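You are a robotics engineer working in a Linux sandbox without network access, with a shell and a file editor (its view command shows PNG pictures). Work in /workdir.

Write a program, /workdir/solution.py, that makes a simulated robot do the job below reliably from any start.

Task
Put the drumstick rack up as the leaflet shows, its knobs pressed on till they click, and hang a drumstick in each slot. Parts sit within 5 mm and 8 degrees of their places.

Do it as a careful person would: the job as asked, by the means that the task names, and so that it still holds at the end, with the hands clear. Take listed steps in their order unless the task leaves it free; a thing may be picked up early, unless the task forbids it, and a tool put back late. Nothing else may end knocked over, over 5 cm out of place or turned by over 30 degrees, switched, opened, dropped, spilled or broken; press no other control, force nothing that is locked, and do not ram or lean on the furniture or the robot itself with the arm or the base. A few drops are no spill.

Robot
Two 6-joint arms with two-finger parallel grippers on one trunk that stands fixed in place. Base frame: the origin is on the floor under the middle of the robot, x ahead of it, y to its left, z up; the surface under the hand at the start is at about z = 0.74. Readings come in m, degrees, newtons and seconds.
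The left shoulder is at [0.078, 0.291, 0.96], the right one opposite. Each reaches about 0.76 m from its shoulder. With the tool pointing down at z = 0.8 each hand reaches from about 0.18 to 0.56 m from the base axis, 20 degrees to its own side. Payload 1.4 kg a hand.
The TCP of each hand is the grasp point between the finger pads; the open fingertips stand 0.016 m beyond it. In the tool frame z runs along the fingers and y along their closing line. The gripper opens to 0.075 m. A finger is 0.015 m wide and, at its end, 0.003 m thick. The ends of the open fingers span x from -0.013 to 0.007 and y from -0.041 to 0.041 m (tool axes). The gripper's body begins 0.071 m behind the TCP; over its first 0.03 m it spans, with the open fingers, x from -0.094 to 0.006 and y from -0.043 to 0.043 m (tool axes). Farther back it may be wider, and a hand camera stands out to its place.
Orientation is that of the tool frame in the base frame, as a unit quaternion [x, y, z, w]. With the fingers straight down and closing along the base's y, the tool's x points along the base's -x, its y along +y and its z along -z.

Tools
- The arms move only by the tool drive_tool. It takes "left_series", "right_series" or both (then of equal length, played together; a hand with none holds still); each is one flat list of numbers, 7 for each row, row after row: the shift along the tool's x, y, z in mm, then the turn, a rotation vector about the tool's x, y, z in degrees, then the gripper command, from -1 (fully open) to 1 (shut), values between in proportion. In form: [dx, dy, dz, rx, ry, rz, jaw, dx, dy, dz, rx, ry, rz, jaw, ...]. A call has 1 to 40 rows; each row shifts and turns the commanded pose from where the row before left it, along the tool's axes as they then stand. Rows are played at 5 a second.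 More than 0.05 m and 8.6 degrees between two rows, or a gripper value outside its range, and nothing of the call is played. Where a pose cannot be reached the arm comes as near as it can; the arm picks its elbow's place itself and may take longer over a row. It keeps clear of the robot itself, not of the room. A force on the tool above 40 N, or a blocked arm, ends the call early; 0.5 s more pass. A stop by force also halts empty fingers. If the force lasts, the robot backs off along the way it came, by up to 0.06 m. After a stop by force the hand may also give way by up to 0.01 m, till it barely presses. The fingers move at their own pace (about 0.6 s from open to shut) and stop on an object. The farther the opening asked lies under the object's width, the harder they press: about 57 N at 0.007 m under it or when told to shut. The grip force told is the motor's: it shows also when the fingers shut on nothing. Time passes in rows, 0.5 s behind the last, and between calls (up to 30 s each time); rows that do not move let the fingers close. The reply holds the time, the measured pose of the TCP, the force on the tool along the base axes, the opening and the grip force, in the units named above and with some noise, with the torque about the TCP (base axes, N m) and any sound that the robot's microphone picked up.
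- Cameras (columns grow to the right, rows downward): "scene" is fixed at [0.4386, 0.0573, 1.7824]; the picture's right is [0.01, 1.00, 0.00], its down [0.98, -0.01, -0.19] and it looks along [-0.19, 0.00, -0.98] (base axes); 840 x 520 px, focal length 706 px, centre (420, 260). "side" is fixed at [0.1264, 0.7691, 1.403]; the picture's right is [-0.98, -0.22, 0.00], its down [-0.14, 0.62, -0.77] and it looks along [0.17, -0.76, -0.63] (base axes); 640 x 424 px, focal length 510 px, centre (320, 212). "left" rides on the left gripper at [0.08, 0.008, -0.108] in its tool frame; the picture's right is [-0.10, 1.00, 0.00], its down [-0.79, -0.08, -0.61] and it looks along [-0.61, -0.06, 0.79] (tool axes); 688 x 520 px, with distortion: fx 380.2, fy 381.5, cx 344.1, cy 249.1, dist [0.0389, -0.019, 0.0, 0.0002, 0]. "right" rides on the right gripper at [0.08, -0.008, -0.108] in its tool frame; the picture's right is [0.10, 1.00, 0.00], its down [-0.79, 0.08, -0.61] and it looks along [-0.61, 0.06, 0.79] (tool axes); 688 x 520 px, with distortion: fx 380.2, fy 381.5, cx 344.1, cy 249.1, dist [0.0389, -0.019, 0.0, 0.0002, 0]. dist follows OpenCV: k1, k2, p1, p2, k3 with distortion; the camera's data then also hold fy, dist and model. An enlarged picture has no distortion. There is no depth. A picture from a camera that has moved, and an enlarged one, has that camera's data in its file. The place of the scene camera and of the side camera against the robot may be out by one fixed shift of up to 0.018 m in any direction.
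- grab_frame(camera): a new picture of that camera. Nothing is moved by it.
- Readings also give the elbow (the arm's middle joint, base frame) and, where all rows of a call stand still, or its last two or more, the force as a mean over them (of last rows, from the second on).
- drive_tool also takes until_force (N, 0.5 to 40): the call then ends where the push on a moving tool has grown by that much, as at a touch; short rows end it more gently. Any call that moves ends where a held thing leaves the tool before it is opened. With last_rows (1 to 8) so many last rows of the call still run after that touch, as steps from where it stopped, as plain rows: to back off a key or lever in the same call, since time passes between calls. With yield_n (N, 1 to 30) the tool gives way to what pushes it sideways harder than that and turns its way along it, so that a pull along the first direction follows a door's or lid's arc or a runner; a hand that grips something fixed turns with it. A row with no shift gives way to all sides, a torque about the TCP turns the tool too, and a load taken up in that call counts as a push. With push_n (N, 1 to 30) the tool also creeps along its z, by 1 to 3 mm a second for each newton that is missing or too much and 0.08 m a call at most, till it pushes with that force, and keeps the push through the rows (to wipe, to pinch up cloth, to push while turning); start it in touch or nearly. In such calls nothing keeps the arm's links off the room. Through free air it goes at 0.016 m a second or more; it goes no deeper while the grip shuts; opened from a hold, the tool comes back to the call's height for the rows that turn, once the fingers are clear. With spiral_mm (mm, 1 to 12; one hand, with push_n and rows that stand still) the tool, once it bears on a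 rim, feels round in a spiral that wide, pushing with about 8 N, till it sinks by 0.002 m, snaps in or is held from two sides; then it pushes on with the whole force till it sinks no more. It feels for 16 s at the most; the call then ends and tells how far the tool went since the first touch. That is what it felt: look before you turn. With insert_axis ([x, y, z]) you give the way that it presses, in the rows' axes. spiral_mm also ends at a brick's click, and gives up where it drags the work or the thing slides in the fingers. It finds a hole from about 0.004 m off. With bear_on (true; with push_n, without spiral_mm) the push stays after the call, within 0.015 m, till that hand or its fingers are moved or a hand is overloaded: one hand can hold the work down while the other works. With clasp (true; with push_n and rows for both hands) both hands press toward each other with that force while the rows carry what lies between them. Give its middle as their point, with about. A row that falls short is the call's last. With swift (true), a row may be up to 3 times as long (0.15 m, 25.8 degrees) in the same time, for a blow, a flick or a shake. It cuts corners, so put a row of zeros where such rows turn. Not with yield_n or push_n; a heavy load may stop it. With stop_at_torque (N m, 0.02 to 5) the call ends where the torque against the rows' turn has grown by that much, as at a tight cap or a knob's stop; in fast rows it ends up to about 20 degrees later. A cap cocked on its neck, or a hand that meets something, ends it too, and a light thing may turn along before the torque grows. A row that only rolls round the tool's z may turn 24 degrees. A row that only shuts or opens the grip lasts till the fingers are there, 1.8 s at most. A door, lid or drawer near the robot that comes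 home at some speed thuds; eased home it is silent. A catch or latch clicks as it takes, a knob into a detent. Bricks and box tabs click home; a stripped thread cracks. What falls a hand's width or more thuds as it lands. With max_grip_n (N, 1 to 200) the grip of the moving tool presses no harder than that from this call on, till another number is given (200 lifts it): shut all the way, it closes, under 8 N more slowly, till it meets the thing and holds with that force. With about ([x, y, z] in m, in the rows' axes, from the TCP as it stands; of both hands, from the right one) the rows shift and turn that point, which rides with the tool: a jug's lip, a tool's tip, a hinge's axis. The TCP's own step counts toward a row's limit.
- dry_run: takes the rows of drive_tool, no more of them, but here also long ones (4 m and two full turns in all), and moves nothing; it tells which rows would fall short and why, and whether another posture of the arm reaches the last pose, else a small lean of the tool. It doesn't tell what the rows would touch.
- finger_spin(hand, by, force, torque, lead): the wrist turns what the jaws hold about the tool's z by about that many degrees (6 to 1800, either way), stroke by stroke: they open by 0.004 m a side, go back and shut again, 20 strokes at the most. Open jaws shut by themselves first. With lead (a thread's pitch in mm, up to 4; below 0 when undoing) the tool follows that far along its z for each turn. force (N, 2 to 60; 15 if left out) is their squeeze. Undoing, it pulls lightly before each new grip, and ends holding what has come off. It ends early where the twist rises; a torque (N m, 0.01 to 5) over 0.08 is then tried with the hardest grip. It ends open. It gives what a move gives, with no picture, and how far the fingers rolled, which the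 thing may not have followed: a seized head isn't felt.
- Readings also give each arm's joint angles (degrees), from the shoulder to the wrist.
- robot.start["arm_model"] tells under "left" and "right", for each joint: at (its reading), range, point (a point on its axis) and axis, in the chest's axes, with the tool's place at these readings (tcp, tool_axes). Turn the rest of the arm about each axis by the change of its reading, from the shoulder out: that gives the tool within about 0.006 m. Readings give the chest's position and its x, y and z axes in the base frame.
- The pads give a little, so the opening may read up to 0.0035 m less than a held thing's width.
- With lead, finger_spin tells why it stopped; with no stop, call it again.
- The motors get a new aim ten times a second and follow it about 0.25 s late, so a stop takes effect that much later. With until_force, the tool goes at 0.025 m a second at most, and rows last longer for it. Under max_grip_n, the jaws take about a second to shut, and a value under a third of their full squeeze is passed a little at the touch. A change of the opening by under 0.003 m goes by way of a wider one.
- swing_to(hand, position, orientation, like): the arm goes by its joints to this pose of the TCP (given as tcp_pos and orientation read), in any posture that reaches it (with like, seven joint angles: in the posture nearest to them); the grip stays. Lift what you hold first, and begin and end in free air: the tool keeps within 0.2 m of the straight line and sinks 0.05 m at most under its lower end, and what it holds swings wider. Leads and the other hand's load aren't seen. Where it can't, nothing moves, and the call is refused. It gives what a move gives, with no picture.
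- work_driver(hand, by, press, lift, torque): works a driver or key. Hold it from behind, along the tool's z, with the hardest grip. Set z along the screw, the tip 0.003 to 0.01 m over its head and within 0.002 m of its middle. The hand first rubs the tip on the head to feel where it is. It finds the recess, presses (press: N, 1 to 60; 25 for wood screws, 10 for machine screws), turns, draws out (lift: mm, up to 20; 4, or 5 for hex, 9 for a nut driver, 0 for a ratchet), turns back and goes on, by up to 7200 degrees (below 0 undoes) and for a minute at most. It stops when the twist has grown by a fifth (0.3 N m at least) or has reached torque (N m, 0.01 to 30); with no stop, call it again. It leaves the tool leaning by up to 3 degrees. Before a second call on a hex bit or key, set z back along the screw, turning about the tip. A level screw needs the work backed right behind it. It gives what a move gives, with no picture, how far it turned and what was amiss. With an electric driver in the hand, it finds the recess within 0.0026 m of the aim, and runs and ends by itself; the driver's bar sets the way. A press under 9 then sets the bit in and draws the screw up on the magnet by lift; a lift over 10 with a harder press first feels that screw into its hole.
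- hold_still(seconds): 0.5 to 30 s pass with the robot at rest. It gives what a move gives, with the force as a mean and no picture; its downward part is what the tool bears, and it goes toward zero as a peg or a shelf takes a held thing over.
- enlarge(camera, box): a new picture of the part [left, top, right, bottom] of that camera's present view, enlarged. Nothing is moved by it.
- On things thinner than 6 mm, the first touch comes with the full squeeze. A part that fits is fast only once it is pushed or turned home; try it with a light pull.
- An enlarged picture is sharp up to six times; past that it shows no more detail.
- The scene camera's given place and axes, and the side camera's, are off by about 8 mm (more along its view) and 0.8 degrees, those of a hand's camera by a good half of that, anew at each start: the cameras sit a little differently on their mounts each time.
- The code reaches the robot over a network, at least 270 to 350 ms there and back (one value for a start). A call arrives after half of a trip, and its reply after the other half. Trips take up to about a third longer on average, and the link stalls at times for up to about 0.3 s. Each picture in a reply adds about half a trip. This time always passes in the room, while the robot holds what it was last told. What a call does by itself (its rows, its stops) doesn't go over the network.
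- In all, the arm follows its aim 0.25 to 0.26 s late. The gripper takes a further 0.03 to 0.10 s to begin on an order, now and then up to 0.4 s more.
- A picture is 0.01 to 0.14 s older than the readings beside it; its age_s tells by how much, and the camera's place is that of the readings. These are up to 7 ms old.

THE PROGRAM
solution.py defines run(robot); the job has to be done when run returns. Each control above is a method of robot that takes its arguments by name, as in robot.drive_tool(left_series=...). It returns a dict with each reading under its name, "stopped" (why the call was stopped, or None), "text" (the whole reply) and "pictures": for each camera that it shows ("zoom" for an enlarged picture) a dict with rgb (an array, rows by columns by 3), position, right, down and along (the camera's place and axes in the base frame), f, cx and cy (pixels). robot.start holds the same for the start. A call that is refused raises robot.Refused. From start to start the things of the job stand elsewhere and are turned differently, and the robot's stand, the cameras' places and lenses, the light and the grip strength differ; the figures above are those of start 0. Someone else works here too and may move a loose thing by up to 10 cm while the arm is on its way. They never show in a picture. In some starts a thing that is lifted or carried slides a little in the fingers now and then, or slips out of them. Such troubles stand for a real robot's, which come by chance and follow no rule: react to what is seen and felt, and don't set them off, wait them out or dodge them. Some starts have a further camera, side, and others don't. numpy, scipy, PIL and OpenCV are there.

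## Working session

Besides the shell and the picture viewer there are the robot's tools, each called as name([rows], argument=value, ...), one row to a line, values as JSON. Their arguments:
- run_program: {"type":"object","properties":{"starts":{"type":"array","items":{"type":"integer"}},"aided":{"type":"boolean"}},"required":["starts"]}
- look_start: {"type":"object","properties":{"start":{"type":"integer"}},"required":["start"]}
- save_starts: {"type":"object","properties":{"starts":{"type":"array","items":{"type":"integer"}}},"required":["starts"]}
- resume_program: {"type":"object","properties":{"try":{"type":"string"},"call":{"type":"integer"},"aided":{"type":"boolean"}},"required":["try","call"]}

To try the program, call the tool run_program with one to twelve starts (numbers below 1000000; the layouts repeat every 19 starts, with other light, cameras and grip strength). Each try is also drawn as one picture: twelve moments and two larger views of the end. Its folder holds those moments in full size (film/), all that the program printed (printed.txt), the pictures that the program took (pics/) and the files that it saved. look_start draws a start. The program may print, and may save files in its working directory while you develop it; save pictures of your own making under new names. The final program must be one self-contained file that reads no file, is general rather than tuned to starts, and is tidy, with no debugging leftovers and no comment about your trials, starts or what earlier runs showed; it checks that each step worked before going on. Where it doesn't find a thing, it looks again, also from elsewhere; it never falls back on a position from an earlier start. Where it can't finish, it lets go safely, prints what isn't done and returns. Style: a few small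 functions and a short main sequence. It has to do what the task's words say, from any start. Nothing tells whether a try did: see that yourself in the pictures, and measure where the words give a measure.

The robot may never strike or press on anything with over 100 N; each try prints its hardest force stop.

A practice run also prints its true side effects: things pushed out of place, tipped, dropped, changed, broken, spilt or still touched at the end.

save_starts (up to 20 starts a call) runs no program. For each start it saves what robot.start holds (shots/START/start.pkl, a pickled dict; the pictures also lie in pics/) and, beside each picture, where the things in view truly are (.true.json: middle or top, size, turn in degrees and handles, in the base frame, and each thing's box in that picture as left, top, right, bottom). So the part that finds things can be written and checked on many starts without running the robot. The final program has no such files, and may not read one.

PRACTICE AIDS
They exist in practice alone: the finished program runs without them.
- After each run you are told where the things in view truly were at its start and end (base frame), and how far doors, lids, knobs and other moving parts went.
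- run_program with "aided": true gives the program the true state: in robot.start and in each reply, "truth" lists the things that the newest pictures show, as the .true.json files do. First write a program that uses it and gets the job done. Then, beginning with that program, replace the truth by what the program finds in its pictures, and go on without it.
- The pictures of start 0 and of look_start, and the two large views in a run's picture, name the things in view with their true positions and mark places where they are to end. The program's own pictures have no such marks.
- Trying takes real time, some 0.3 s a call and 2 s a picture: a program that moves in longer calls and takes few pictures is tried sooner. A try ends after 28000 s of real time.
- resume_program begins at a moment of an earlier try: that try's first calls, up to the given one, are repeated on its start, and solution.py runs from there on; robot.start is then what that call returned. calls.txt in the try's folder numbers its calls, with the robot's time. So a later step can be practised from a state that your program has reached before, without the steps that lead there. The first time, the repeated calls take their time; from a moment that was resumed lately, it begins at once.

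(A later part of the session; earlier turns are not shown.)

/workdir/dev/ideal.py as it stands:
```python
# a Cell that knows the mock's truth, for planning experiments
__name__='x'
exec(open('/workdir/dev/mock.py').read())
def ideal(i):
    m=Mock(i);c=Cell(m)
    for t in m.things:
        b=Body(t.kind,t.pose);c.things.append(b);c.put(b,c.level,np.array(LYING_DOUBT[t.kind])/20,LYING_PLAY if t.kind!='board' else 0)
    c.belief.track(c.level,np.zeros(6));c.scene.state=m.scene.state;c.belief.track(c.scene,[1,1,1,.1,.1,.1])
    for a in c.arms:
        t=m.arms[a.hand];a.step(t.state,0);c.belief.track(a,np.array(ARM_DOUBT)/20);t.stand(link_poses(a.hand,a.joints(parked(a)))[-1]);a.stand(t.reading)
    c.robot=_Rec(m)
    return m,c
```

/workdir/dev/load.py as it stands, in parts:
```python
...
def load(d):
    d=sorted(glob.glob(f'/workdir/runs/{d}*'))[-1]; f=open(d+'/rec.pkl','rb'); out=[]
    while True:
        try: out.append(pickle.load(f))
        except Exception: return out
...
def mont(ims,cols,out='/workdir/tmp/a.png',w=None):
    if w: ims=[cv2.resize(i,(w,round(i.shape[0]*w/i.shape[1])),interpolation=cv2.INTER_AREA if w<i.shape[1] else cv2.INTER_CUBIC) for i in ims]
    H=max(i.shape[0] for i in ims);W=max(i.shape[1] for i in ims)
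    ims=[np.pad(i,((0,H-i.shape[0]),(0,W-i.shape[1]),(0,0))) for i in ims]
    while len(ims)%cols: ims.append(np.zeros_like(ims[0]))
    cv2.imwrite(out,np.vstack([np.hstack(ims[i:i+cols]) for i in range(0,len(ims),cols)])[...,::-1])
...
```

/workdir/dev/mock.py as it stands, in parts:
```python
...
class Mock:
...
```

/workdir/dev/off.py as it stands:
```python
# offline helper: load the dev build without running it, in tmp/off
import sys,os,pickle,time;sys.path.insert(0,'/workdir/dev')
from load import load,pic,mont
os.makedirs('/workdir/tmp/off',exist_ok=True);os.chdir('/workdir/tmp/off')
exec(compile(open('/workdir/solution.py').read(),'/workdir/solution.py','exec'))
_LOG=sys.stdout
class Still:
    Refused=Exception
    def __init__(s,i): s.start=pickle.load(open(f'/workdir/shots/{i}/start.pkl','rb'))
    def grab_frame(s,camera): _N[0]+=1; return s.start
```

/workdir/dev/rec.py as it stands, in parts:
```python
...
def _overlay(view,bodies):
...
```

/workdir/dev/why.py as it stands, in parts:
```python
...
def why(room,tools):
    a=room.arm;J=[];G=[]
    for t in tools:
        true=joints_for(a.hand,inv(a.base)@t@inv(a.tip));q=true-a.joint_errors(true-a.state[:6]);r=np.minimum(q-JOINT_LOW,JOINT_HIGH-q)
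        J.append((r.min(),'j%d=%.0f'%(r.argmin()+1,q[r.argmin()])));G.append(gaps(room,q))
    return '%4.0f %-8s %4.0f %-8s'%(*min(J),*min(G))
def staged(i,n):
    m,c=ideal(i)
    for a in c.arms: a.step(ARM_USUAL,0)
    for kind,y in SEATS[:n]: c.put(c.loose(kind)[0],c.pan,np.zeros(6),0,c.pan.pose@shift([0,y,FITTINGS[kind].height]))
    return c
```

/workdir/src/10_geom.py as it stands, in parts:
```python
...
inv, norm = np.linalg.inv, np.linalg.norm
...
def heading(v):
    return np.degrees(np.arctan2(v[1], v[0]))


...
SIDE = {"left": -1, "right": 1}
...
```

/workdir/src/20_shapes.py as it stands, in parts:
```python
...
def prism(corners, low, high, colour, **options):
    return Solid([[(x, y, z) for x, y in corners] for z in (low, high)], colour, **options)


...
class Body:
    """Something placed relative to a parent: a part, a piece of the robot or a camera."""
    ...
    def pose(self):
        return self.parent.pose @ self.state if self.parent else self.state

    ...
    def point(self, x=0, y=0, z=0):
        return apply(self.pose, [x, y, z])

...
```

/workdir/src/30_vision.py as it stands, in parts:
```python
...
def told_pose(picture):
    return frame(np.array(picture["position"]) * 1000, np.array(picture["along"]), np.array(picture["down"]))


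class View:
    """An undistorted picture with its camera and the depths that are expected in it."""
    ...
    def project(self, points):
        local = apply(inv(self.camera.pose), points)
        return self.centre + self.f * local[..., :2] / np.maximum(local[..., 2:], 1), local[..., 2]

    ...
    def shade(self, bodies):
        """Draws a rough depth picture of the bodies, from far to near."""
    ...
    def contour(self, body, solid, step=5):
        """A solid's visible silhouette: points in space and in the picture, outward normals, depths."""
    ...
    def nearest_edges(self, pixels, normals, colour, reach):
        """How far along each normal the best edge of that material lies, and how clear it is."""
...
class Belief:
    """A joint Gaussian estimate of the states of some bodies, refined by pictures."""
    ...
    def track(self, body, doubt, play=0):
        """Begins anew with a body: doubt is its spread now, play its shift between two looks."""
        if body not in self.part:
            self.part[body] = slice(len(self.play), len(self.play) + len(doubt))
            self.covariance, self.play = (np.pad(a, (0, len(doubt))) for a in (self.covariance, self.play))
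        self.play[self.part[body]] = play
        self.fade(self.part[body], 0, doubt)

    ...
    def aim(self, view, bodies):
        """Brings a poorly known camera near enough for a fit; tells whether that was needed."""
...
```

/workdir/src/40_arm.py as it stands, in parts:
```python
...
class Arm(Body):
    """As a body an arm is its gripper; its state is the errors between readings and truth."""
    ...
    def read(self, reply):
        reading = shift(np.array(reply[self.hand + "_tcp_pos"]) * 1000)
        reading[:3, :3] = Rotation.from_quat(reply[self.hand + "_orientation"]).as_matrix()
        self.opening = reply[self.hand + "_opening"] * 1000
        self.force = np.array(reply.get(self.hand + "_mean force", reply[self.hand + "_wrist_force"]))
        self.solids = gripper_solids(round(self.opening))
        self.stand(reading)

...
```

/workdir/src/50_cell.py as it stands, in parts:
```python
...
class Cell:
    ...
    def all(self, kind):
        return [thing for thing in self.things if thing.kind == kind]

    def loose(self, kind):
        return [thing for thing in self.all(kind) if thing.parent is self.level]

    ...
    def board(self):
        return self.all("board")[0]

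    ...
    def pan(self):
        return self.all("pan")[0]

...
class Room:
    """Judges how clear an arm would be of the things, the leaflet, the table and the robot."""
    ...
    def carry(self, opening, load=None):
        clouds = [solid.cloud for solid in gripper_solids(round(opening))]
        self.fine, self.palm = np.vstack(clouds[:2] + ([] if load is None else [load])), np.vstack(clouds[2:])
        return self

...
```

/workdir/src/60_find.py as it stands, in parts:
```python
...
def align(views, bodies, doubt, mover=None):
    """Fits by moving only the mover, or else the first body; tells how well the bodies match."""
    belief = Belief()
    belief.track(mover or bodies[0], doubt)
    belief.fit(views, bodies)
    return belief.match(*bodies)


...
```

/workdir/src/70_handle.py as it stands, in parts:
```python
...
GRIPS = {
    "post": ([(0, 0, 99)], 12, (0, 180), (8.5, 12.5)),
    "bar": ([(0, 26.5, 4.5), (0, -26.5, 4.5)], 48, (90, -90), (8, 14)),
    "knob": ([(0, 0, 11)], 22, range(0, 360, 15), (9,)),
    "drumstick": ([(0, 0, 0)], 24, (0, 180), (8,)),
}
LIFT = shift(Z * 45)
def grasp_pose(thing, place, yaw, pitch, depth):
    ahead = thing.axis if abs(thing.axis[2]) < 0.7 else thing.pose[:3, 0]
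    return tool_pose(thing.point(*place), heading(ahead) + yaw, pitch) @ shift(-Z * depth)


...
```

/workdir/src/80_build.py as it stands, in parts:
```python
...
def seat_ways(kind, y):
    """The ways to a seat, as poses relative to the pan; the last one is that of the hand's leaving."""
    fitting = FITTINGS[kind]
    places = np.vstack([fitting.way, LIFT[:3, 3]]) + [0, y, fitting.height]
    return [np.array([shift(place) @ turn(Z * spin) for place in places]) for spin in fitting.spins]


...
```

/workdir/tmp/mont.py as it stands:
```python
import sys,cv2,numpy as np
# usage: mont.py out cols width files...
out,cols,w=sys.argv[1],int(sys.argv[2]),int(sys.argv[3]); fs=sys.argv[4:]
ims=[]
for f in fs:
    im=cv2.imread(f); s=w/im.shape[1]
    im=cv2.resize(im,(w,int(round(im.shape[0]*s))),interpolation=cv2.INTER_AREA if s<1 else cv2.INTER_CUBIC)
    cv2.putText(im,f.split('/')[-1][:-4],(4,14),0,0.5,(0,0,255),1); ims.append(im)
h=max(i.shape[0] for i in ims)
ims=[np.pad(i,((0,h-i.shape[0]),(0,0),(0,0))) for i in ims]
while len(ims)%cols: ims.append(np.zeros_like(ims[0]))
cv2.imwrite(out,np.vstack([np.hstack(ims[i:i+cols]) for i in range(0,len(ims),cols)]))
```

```bash
cd /workdir; cat > tmp/q.py <<'E'
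exec(open('/workdir/dev/why.py').read())
c=staged(1,2);t=c.loose('bar')[0]
for a in c.arms:
  for yaw in(90,-90):
    for p in(-30,-15,0,15,30,45):
        o=[]
        for pl in GRIPS['bar'][0]:
            g=grasp_pose(t,pl,yaw,p,8);o+=[why(Room(c,a,[t],True).carry(68),[g,LIFT@g]),why(Room(c,a,[t],True).carry(58),c.pan.pose@seat_ways('bar',0)[0]@inv(t.pose)@g)]
        print(a.hand[0],yaw,p,'|'.join(o))
for i in(12,8):
    c=staged(i,1);t=c.loose('post')[0];a=c.right;print(i,[k.point()-c.board.point() for k in c.all('knob')])
    for p in(-15,-10,-5,0):
        g=grasp_pose(t,(0,0,99),0,p,8.5);print(p,why(Room(c,a,[t],True).carry(30),[g,LIFT@g]))
        h=inv(t.pose)@g
        print('    ','|'.join('%d:'%heading((w[0]@h)[:3,2])+why(Room(c,a,[t],True).carry(22),c.pan.pose@w@h) for w in seat_ways('post',-150)[::2] if -25<heading((w[0]@h)[:3,2])<95))
E
python tmp/q.py
```

```text
l 90 -30   -1 j6=119     -5 ped-f   |  12 j6=106      8 thing-p | -15 j6=133     -5 ped-f   |   2 j6=116    122 leaf-f  
l 90 -15   -8 j6=126     -5 ped-f   |   7 j6=111     39 thing-f | -19 j6=137     -5 ped-f   |  -1 j6=119    133 leaf-f  
l 90 0  -16 j6=134     -5 ped-f   |   1 j6=117    134 leaf-f  | -24 j6=142     -5 ped-f   |  -6 j6=124    134 leaf-f  
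l 90 15  -24 j6=142     -5 ped-f   |  -7 j6=125    133 leaf-f  | -30 j6=148     -5 ped-f   | -13 j6=131    133 leaf-f  
l 90 30  -32 j6=150     -5 ped-f   | -15 j6=133    115 self    | -37 j6=155     -5 ped-f   | -23 j4=111     33 thing-p 
l 90 45  -40 j6=158     -5 ped-f   | -30 j4=118      9 thing-p | -43 j6=161     -5 ped-f   | -48 j4=136     11 thing-p 
l -90 -30   20 j4=68      -5 ped-f   | -17 j4=105     73 self    |  11 j4=77      -5 ped-f   | -33 j4=121      6 thing-p 
l -90 -15   35 j4=53      -5 ped-f   |  -2 j4=90     103 self    |  29 j4=59      -5 ped-f   | -14 j4=102     39 thing-f 
l -90 0   48 j3=127     -5 ped-f   |  11 j4=77     134 leaf-f  |  45 j4=43      -5 ped-f   |   6 j4=82     121 self    
l -90 15   35 j3=140     -5 ped-f   |  22 j4=66     133 leaf-f  |  45 j3=130     -5 ped-f   |  21 j4=67     133 leaf-f  
l -90 30   24 j3=151     -5 ped-f   |  32 j4=56      33 thing-p |  32 j3=143     -5 ped-f   |  35 j4=53     132 leaf-f  
l -90 45   14 j3=161     -5 ped-f   |  33 j5=48      11 thing-p |  20 j3=155     -5 ped-f   |  36 j5=51       9 thing-p 
r 90 -30  -22 j4=110    -20 ped-f   | -31 j4=119     34 self    | -17 j4=105     -5 ped-f   | -32 j4=120     41 self    
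r 90 -15   -9 j4=97      -5 ped-f   | -22 j4=110     42 self    |  14 j4=74      -5 ped-f   | -23 j4=111     48 self    
r 90 0   27 j4=61      -5 ped-f   | -13 j4=101     58 self    |  36 j4=52      -5 ped-f   | -15 j4=103     64 self    
r 90 15   51 j4=37      -5 ped-f   |  -9 j3=13      81 self    |  56 j4=32      -5 ped-f   |  13 j4=75     133 leaf-f  
r 90 30   62 j3=113     -5 ped-f   |  30 j4=58     132 leaf-f  |  49 j3=126     -5 ped-f   |  34 j4=54      33 thing-p 
r 90 45   47 j3=128     -5 ped-f   |  45 j5=60       9 thing-p |  35 j3=140     -5 ped-f   |  41 j5=56      11 thing-p 
r -90 -30  -34 j6=152     -5 ped-f   | -17 j6=135    122 leaf-f  | -29 j6=147     -5 ped-f   | -11 j6=129      7 thing-p 
r -90 -15  -35 j6=153     -5 ped-f   | -18 j6=136    133 leaf-f  | -30 j6=148     -5 ped-f   | -13 j6=131     39 thing-f 
r -90 0  -37 j6=155     -5 ped-f   | -21 j6=139    133 self    | -33 j6=151     -5 ped-f   | -16 j6=134    134 leaf-f  
r -90 15  -40 j6=158     -5 ped-f   | -26 j4=114     71 self    | -37 j6=155     -5 ped-f   | -27 j4=115     67 self    
r -90 30  -44 j6=162     -5 ped-f   | -36 j4=124     29 thing-p | -42 j6=160     -5 ped-f   | -37 j4=125     39 self    
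r -90 45  -49 j6=167    -15 ped-f   | -47 j4=135     13 self    | -47 j6=165     -5 ped-f   | -47 j4=135     13 self    
12 [array([ -56., -414.,    0.]), array([  79., -349.,    0.])]
-15    9 j4=79     -19 leaf-w  
     0:  29 j4=-59     13 thing-p |19:  17 j4=-71     17 thing-p |40:  16 j4=-72     30 board-p |59:  26 j4=-62     30 board-p |80:  10 j5=25      30 board-p |-19:   8 j5=157     13 thing-p 
-10   18 j4=70      -3 leaf-w  
     0:  15 j4=-73      2 thing-p |20:   4 j4=-84      7 thing-p |40:   3 j4=-85     18 board-p |59:  13 j4=-75     18 board-p |80:   7 j5=22      18 board-p |-19:   4 j5=161      1 thing-p 
-5   26 j4=62       6 thing-f 
     0:   0 j4=-88     -1 thing-p |20: -10 j4=-98      4 thing-p |40: -10 j4=-98      6 board-p |59:  -1 j4=-89      6 board-p |80:   5 j5=20       6 board-p |-19:   1 j5=164     -2 thing-p 
0   34 j4=54       6 thing-f 
     0: -14 j4=-102    -5 board-p |20: -22 j4=-110    -5 board-p |39: -23 j4=-111    -5 board-p |59: -15 j4=-103    -5 board-p |80:  -5 j4=-93     -5 board-p |-19:  -3 j4=-91     -5 board-p 
8 [array([-110., -407.,    0.]), array([-38., -61.,   0.])]
-15   20 j4=68     -19 leaf-w  
     0:  22 j5=143     13 thing-p |19:  13 j4=-75     17 thing-p |40:   9 j4=-79     30 board-p |59:  17 j3=158     30 board-p |80:  12 j5=27      30 board-p |-19:   3 j5=162     13 thing-p 
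-10   27 j4=61      -4 leaf-w  
     0:  14 j4=-74      2 thing-p |20:  -3 j4=-91      7 thing-p |40:  -6 j4=-94     18 board-p |59:   4 j4=-84     18 board-p |80:   9 j5=24      18 board-p |-19:  -2 j5=167      1 thing-p 
-5   34 j4=54       9 board-f 
     0:  -3 j4=-91     -1 thing-p |20: -18 j4=-106     4 thing-p |40: -22 j4=-110     6 board-p |59: -12 j4=-100     6 board-p |80:   6 j5=21       6 board-p |-19:  -6 j5=171     -2 thing-p 
0   40 j4=48       9 board-f 
     0: -21 j4=-109    -5 board-p |20: -32 j4=-120    -5 board-p |39: -36 j4=-124    -5 board-p |59: -27 j4=-115    -5 board-p |80: -15 j4=-103    -5 board-p |-19:  -8 j4=-96     -5 board-p 
```

```bash
cd /workdir; cat > tmp/q.py <<'E'
import json,numpy as np,glob
for i in range(19):
    th={}
    for f in glob.glob(f'/workdir/shots/{i}/pics/*.true.json'):
        for t in json.load(open(f))['things']: th[t['name'],tuple(t['centre'])]=t
    b=np.array([t['centre'] for t in th.values() if 'board' in t['name']][0])
    print(i,[(t['name'],((t['centre']-b)*1000).round().tolist(),t['size'],t['yaw'],t.get('tilt')) for t in th.values() if not any(k in t['name'] for k in('board','post','bar','chicken','pan'))],[((t['centre']-b)*1000).round()[:2].tolist() for t in th.values() if 'knob' in t['name']])
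E
python tmp/q.py; python tmp/mont.py tmp/a.png 3 560 shots/1/pics/000_{scene,side}.png shots/8/pics/000_side.png shots/6/pics/000_side.png shots/12/pics/000_side.png runs/008_start0/v021.jpg
```

```text
0 [('drumstick rack leaflet', [254.0, -11.0, 118.0], [0.42, 0.193, 0.265], -91.0, 0)] [[-37.0, -150.0], [-116.0, -318.0]]
1 [('drumstick rack leaflet', [250.0, 0.0, 118.0], [0.42, 0.193, 0.265], -90.0, 0)] [[-75.0, -393.0], [-140.0, -297.0]]
2 [('drumstick rack leaflet', [250.0, 0.0, 118.0], [0.42, 0.193, 0.265], -90.0, 0)] [[-131.0, -363.0], [-146.0, -263.0]]
3 [('drumstick rack leaflet', [250.0, 0.0, 118.0], [0.42, 0.193, 0.265], -90.0, 0)] [[-77.0, -282.0], [109.0, -381.0]]
4 [('drumstick rack leaflet', [255.0, -14.0, 118.0], [0.42, 0.193, 0.265], -88.0, 0)] [[68.0, -349.0], [-126.0, -377.0]]
5 [('drumstick rack leaflet', [255.0, -28.0, 118.0], [0.42, 0.193, 0.265], -90.0, 0)] [[-110.0, -216.0], [-94.0, -354.0]]
6 [('drumstick rack leaflet', [250.0, 0.0, 118.0], [0.42, 0.193, 0.265], -90.0, 0)] [[110.0, -381.0], [51.0, -396.0]]
7 [('drumstick rack leaflet', [250.0, 0.0, 118.0], [0.42, 0.193, 0.265], -90.0, 0)] [[-39.0, -376.0], [-105.0, -378.0]]
8 [('drumstick rack leaflet', [258.0, -42.0, 118.0], [0.42, 0.193, 0.265], -91.0, 0)] [[-110.0, -407.0], [-38.0, -61.0]]
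9 [('drumstick rack leaflet', [250.0, 0.0, 118.0], [0.42, 0.193, 0.265], -90.0, 0)] [[-104.0, -263.0], [-54.0, -411.0]]
10 [('drumstick rack leaflet', [250.0, 0.0, 118.0], [0.42, 0.193, 0.265], -90.0, 0)] [[-40.0, -92.0], [57.0, -412.0]]
11 [('drumstick rack leaflet', [262.0, -118.0, 118.0], [0.42, 0.193, 0.265], -90.0, 0)] [[102.0, -367.0], [23.0, -417.0]]
12 [('drumstick rack leaflet', [259.0, -35.0, 118.0], [0.42, 0.193, 0.265], -89.0, 0)] [[-56.0, -414.0], [79.0, -349.0]]
13 [('drumstick rack leaflet', [254.0, -12.0, 118.0], [0.42, 0.193, 0.265], -90.0, 0)] [[-109.0, -365.0], [-43.0, -146.0]]
14 [('drumstick rack leaflet', [259.0, -29.0, 118.0], [0.42, 0.193, 0.265], -92.0, 0)] [[29.0, -389.0], [106.0, -368.0]]
15 [('drumstick rack leaflet', [260.0, -63.0, 118.0], [0.42, 0.193, 0.265], -89.0, 0)] [[69.0, -370.0], [-76.0, -407.0]]
16 [('drumstick rack leaflet', [250.0, 0.0, 118.0], [0.42, 0.193, 0.265], -90.0, 0)] [[19.0, -419.0], [-105.0, -333.0]]
17 [('drumstick rack leaflet', [253.0, -4.0, 118.0], [0.42, 0.193, 0.265], -89.0, 0)] [[-144.0, -205.0], [-6.0, -361.0]]
18 [('drumstick rack leaflet', [256.0, -29.0, 118.0], [0.42, 0.193, 0.265], -90.0, 0)] [[-58.0, -312.0], [-73.0, -385.0]]
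```

View /workdir/tmp/a.png

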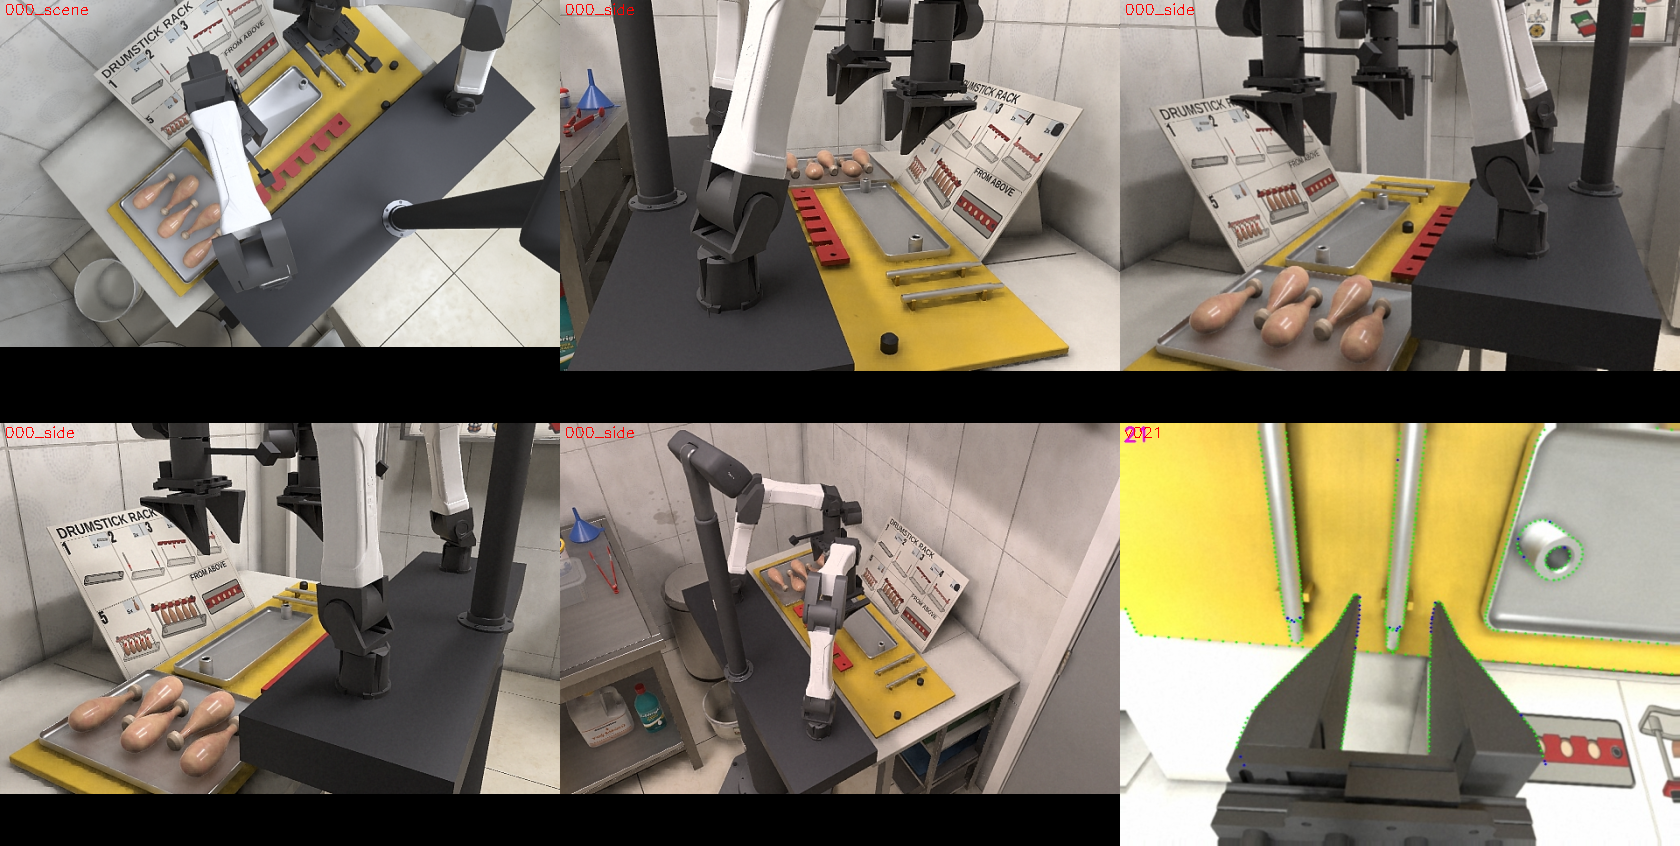

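```bash
cd /workdir; cat > tmp/q.py <<'E'
__name__='x'
exec(open('/workdir/dev/mock.py').read())
from scipy.optimize import least_squares
def ped(p):
    b=Body('x');b.solids=[prism([(p[5],p[3]),(p[0],p[3]),(p[0],p[4]),(p[5],p[4])],p[1],p[2],'black',slack=1.)];return b
ims=[]
for i in range(19):
    s=pickle.load(open(f'/workdir/shots/{i}/start.pkl','rb'))
    if 'side' not in s['pictures']: continue
    m=Mock(i);arms=[Arm(h,s) for h in SIDE];limbs=[x for a in arms for x in(a,*a.links)];V=[];ms=[]
    for c in('scene','side'):
        v=View(s['pictures'][c],Body('c',told_pose(s['pictures'][c])));v.shade(limbs+m.things+[Body('pedestal')])
        B=Belief();B.track(v.camera,[12,12,12,.8,.8,.8]);B.aim(v,m.things[:4])
        for d in(1,.5): v.shade(limbs+m.things+[Body('pedestal')]);mm=align([v],m.things[:8],d*np.array([12,12,12,.8,.8,.8]),v.camera)
        v.shade(limbs);V.append(v);ms.append(round(mm,2))
    p=np.array([170,775,835,-435,435,-100.])
    for reach in(10,7,5,3,2,1.5):
        A=[];r=[]
        for v in V:
            b=ped(p);P,px,n,d=v.contour(b,b.solids[0]);off,cl=v.nearest_edges(px,n,'black',reach)
            J=np.stack([((v.project(P+np.eye(3)[ax]*(abs(P[:,ax]-p[k])<.01)[:,None])[0]-px)*n).sum(1) for k,ax in enumerate((0,2,2,1,1,0))],1)
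            w=np.sqrt(cl)/(1+(off/reach*2)**2);A.append(J*w[:,None]);r.append(off*w)
        A=np.vstack(A);H=A.T@A+1e-3*np.eye(6);p=p+np.linalg.solve(H,A.T@np.concatenate(r))
    print(i,ms,p.round(1),np.sqrt(np.diag(inv(H))).round(1))
E
python tmp/q.py
```

```text
0 [0.89, 0.88] [ 163.4  706.   845.1 -439.2  437.8  -85.6] [0.4 2.5 2.6 1.4 1.2 1.3]
1 [0.91, 0.82] [ 166.3  775.   846.4 -441.2  435.6  -81.4] [ 0.4 31.6  1.5  1.2  0.6  0.4]
2 [0.93, 0.88] [ 162.4  784.9  859.  -430.6  431.6  -93.2] [0.4 5.7 0.9 1.4 0.9 1.3]
3 [0.9, 0.8] [ 162.3  792.8  857.4 -431.8  433.8  -79.8] [0.7 4.3 1.6 3.5 0.6 0.8]
4 [0.92, 0.87] [ 163.8  704.3  857.  -433.2  431.6  -79.9] [0.8 5.1 1.  0.6 1.6 0.3]
5 [0.98, 0.83] [ 170.4  702.8  823.4 -450.3  437.6  -86.7] [ 1.  25.6  4.3  2.5  0.8  1.1]
6 [0.92, 0.86] [ 170.3  799.7  850.1 -466.   438.5  -97.9] [0.3 3.4 0.6 4.5 0.9 0.4]
7 [0.9, 0.86] [ 168.4  780.5  833.2 -488.4  437.1  -92.9] [ 1.3  7.9  4.8 11.7  1.1  2.4]
8 [0.91, 0.85] [ 162.9  774.4  857.9 -430.5  433.1  -85.8] [0.3 2.8 0.9 3.1 0.5 0.8]
9 [0.9, 0.89] [ 162.8  683.3  857.7 -433.4  432.   -79.2] [0.4 4.3 0.6 0.5 0.9 0.5]
10 [0.95, 0.82] [ 163.3  796.3  857.4 -436.2  432.5  -93.5] [0.2 2.3 0.7 1.9 0.8 0.5]
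11 [0.91, 0.49] [ 166.   754.2  819.6 -460.4  439.   -92. ] [0.3 3.4 2.3 1.7 0.8 1.1]
12 [0.92, 0.93] [ 180.2  846.   807.1 -458.5  446.7  -98.5] [ 2.7 13.4 21.3  7.6 15.6  4.9]
13 [0.96, 0.88] [ 162.2  789.8  856.  -433.8  433.5  -91.1] [0.8 3.1 2.5 1.  0.9 2.4]
14 [0.9, 0.87] [ 162.1  704.8  856.7 -433.7  433.2  -81.8] [0.4 2.4 1.2 0.8 1.4 0.5]
15 [0.95, 0.83] [ 174.7  759.2  803.  -549.7  443.6  -98.7] [ 1.9 12.8  8.2 17.5  1.6  2.9]
16 [0.65, 0.88] [ 161.8  791.1  858.1 -433.8  433.5  -79.6] [0.3 1.4 1.3 0.9 0.6 0.8]
17 [0.95, 0.83] [ 172.8  742.2  835.  -380.9  440.1  -90.1] [0.8 2.9 1.8 3.  0.9 0.9]
18 [0.88, 0.88] [ 162.2  704.3  856.5 -433.7  433.2  -92.6] [0.5 2.4 1.3 0.9 0.7 1.1]
```

```bash
cd /workdir; sed -i 's/p=np.array(\[170,775,835,-435,435,-100.\])/p=np.array([162.3,795,857,-433,433,-80.])/; s/for reach in(10,7,5,3,2,1.5)/for reach in(3,2,1.5,1.5)/' tmp/q.py; cat >> tmp/q.py <<'E'
    if i in(0,8,12,15): ims+=[_overlay(v,[ped([162.3,797,857,-433,433,-80.])]) for v in V]
mont(ims,4,w=480)
E
python tmp/q.py
```

```text
0 [0.89, 0.88] [ 162.9  793.4  852.  -435.6  435.   -81.9] [0.4 1.9 2.9 1.5 1.2 1.5]
1 [0.91, 0.82] [ 162.7  795.   858.1 -433.   433.1  -78.8] [ 0.4 31.6  1.   0.9  0.5  0.3]
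2 [0.93, 0.88] [ 162.8  796.8  858.3 -431.3  433.3  -78.2] [0.4 2.  0.9 1.3 0.6 0.4]
3 [0.9, 0.8] [ 162.3  793.   857.4 -431.8  433.8  -79.9] [0.7 4.3 1.6 3.5 0.6 0.8]
4 [0.92, 0.87] [ 163.8  798.6  857.  -433.2  431.7  -79.9] [0.8 4.1 1.  0.6 1.6 0.3]
5 [0.98, 0.83] [ 161.5  771.7  860.  -430.3  432.6  -77.9] [0.2 9.3 1.3 1.  0.6 0.4]
6 [0.92, 0.86] [ 162.6  794.7  858.9 -431.6  432.9  -80.1] [0.5 0.9 0.7 4.3 0.6 0.4]
7 [0.9, 0.86] [ 162.7  795.2  855.  -437.1  433.1  -81.3] [0.5 1.5 1.7 4.9 0.9 0.5]
8 [0.91, 0.85] [ 162.9  794.3  858.  -431.8  433.2  -79.1] [0.3 0.5 0.8 1.8 0.5 0.3]
9 [0.9, 0.89] [ 162.8  795.   857.8 -433.4  432.   -79. ] [0.4 3.4 0.6 0.5 0.9 0.5]
10 [0.95, 0.82] [ 163.2  794.5  857.7 -435.5  432.1  -79.3] [0.2 2.  0.7 1.8 0.7 0.9]
11 [0.91, 0.49] [ 163.8  792.1  840.7 -444.5  436.   -81.9] [0.4 5.9 3.2 2.5 0.9 0.6]
12 [0.92, 0.93] [ 162.2  791.   855.8 -432.9  433.9  -79.9] [0.5 2.8 1.5 0.9 0.7 0.6]
13 [0.96, 0.88] [ 162.5  790.8  854.8 -433.9  433.7  -80.3] [0.6 2.5 1.7 1.  0.7 0.9]
14 [0.9, 0.87] [ 162.1  791.9  856.6 -433.7  433.   -81.6] [0.4 2.3 1.3 0.8 1.4 0.5]
15 [0.95, 0.83] [ 164.3  799.7  847.4 -455.   435.4  -83.1] [0.7 2.2 3.3 7.3 0.9 1.1]
16 [0.65, 0.88] [ 162.3  795.1  857.1 -434.3  433.6  -80.3] [0.3 0.5 1.2 0.8 0.7 0.8]
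17 [0.95, 0.83] [ 162.7  792.2  856.3 -431.1  432.6  -80.9] [0.3 1.2 1.3 1.2 0.7 0.5]
18 [0.88, 0.88] [ 162.3  792.5  856.8 -433.6  432.7  -79.2] [0.5 2.2 1.1 0.8 0.6 0.7]
```

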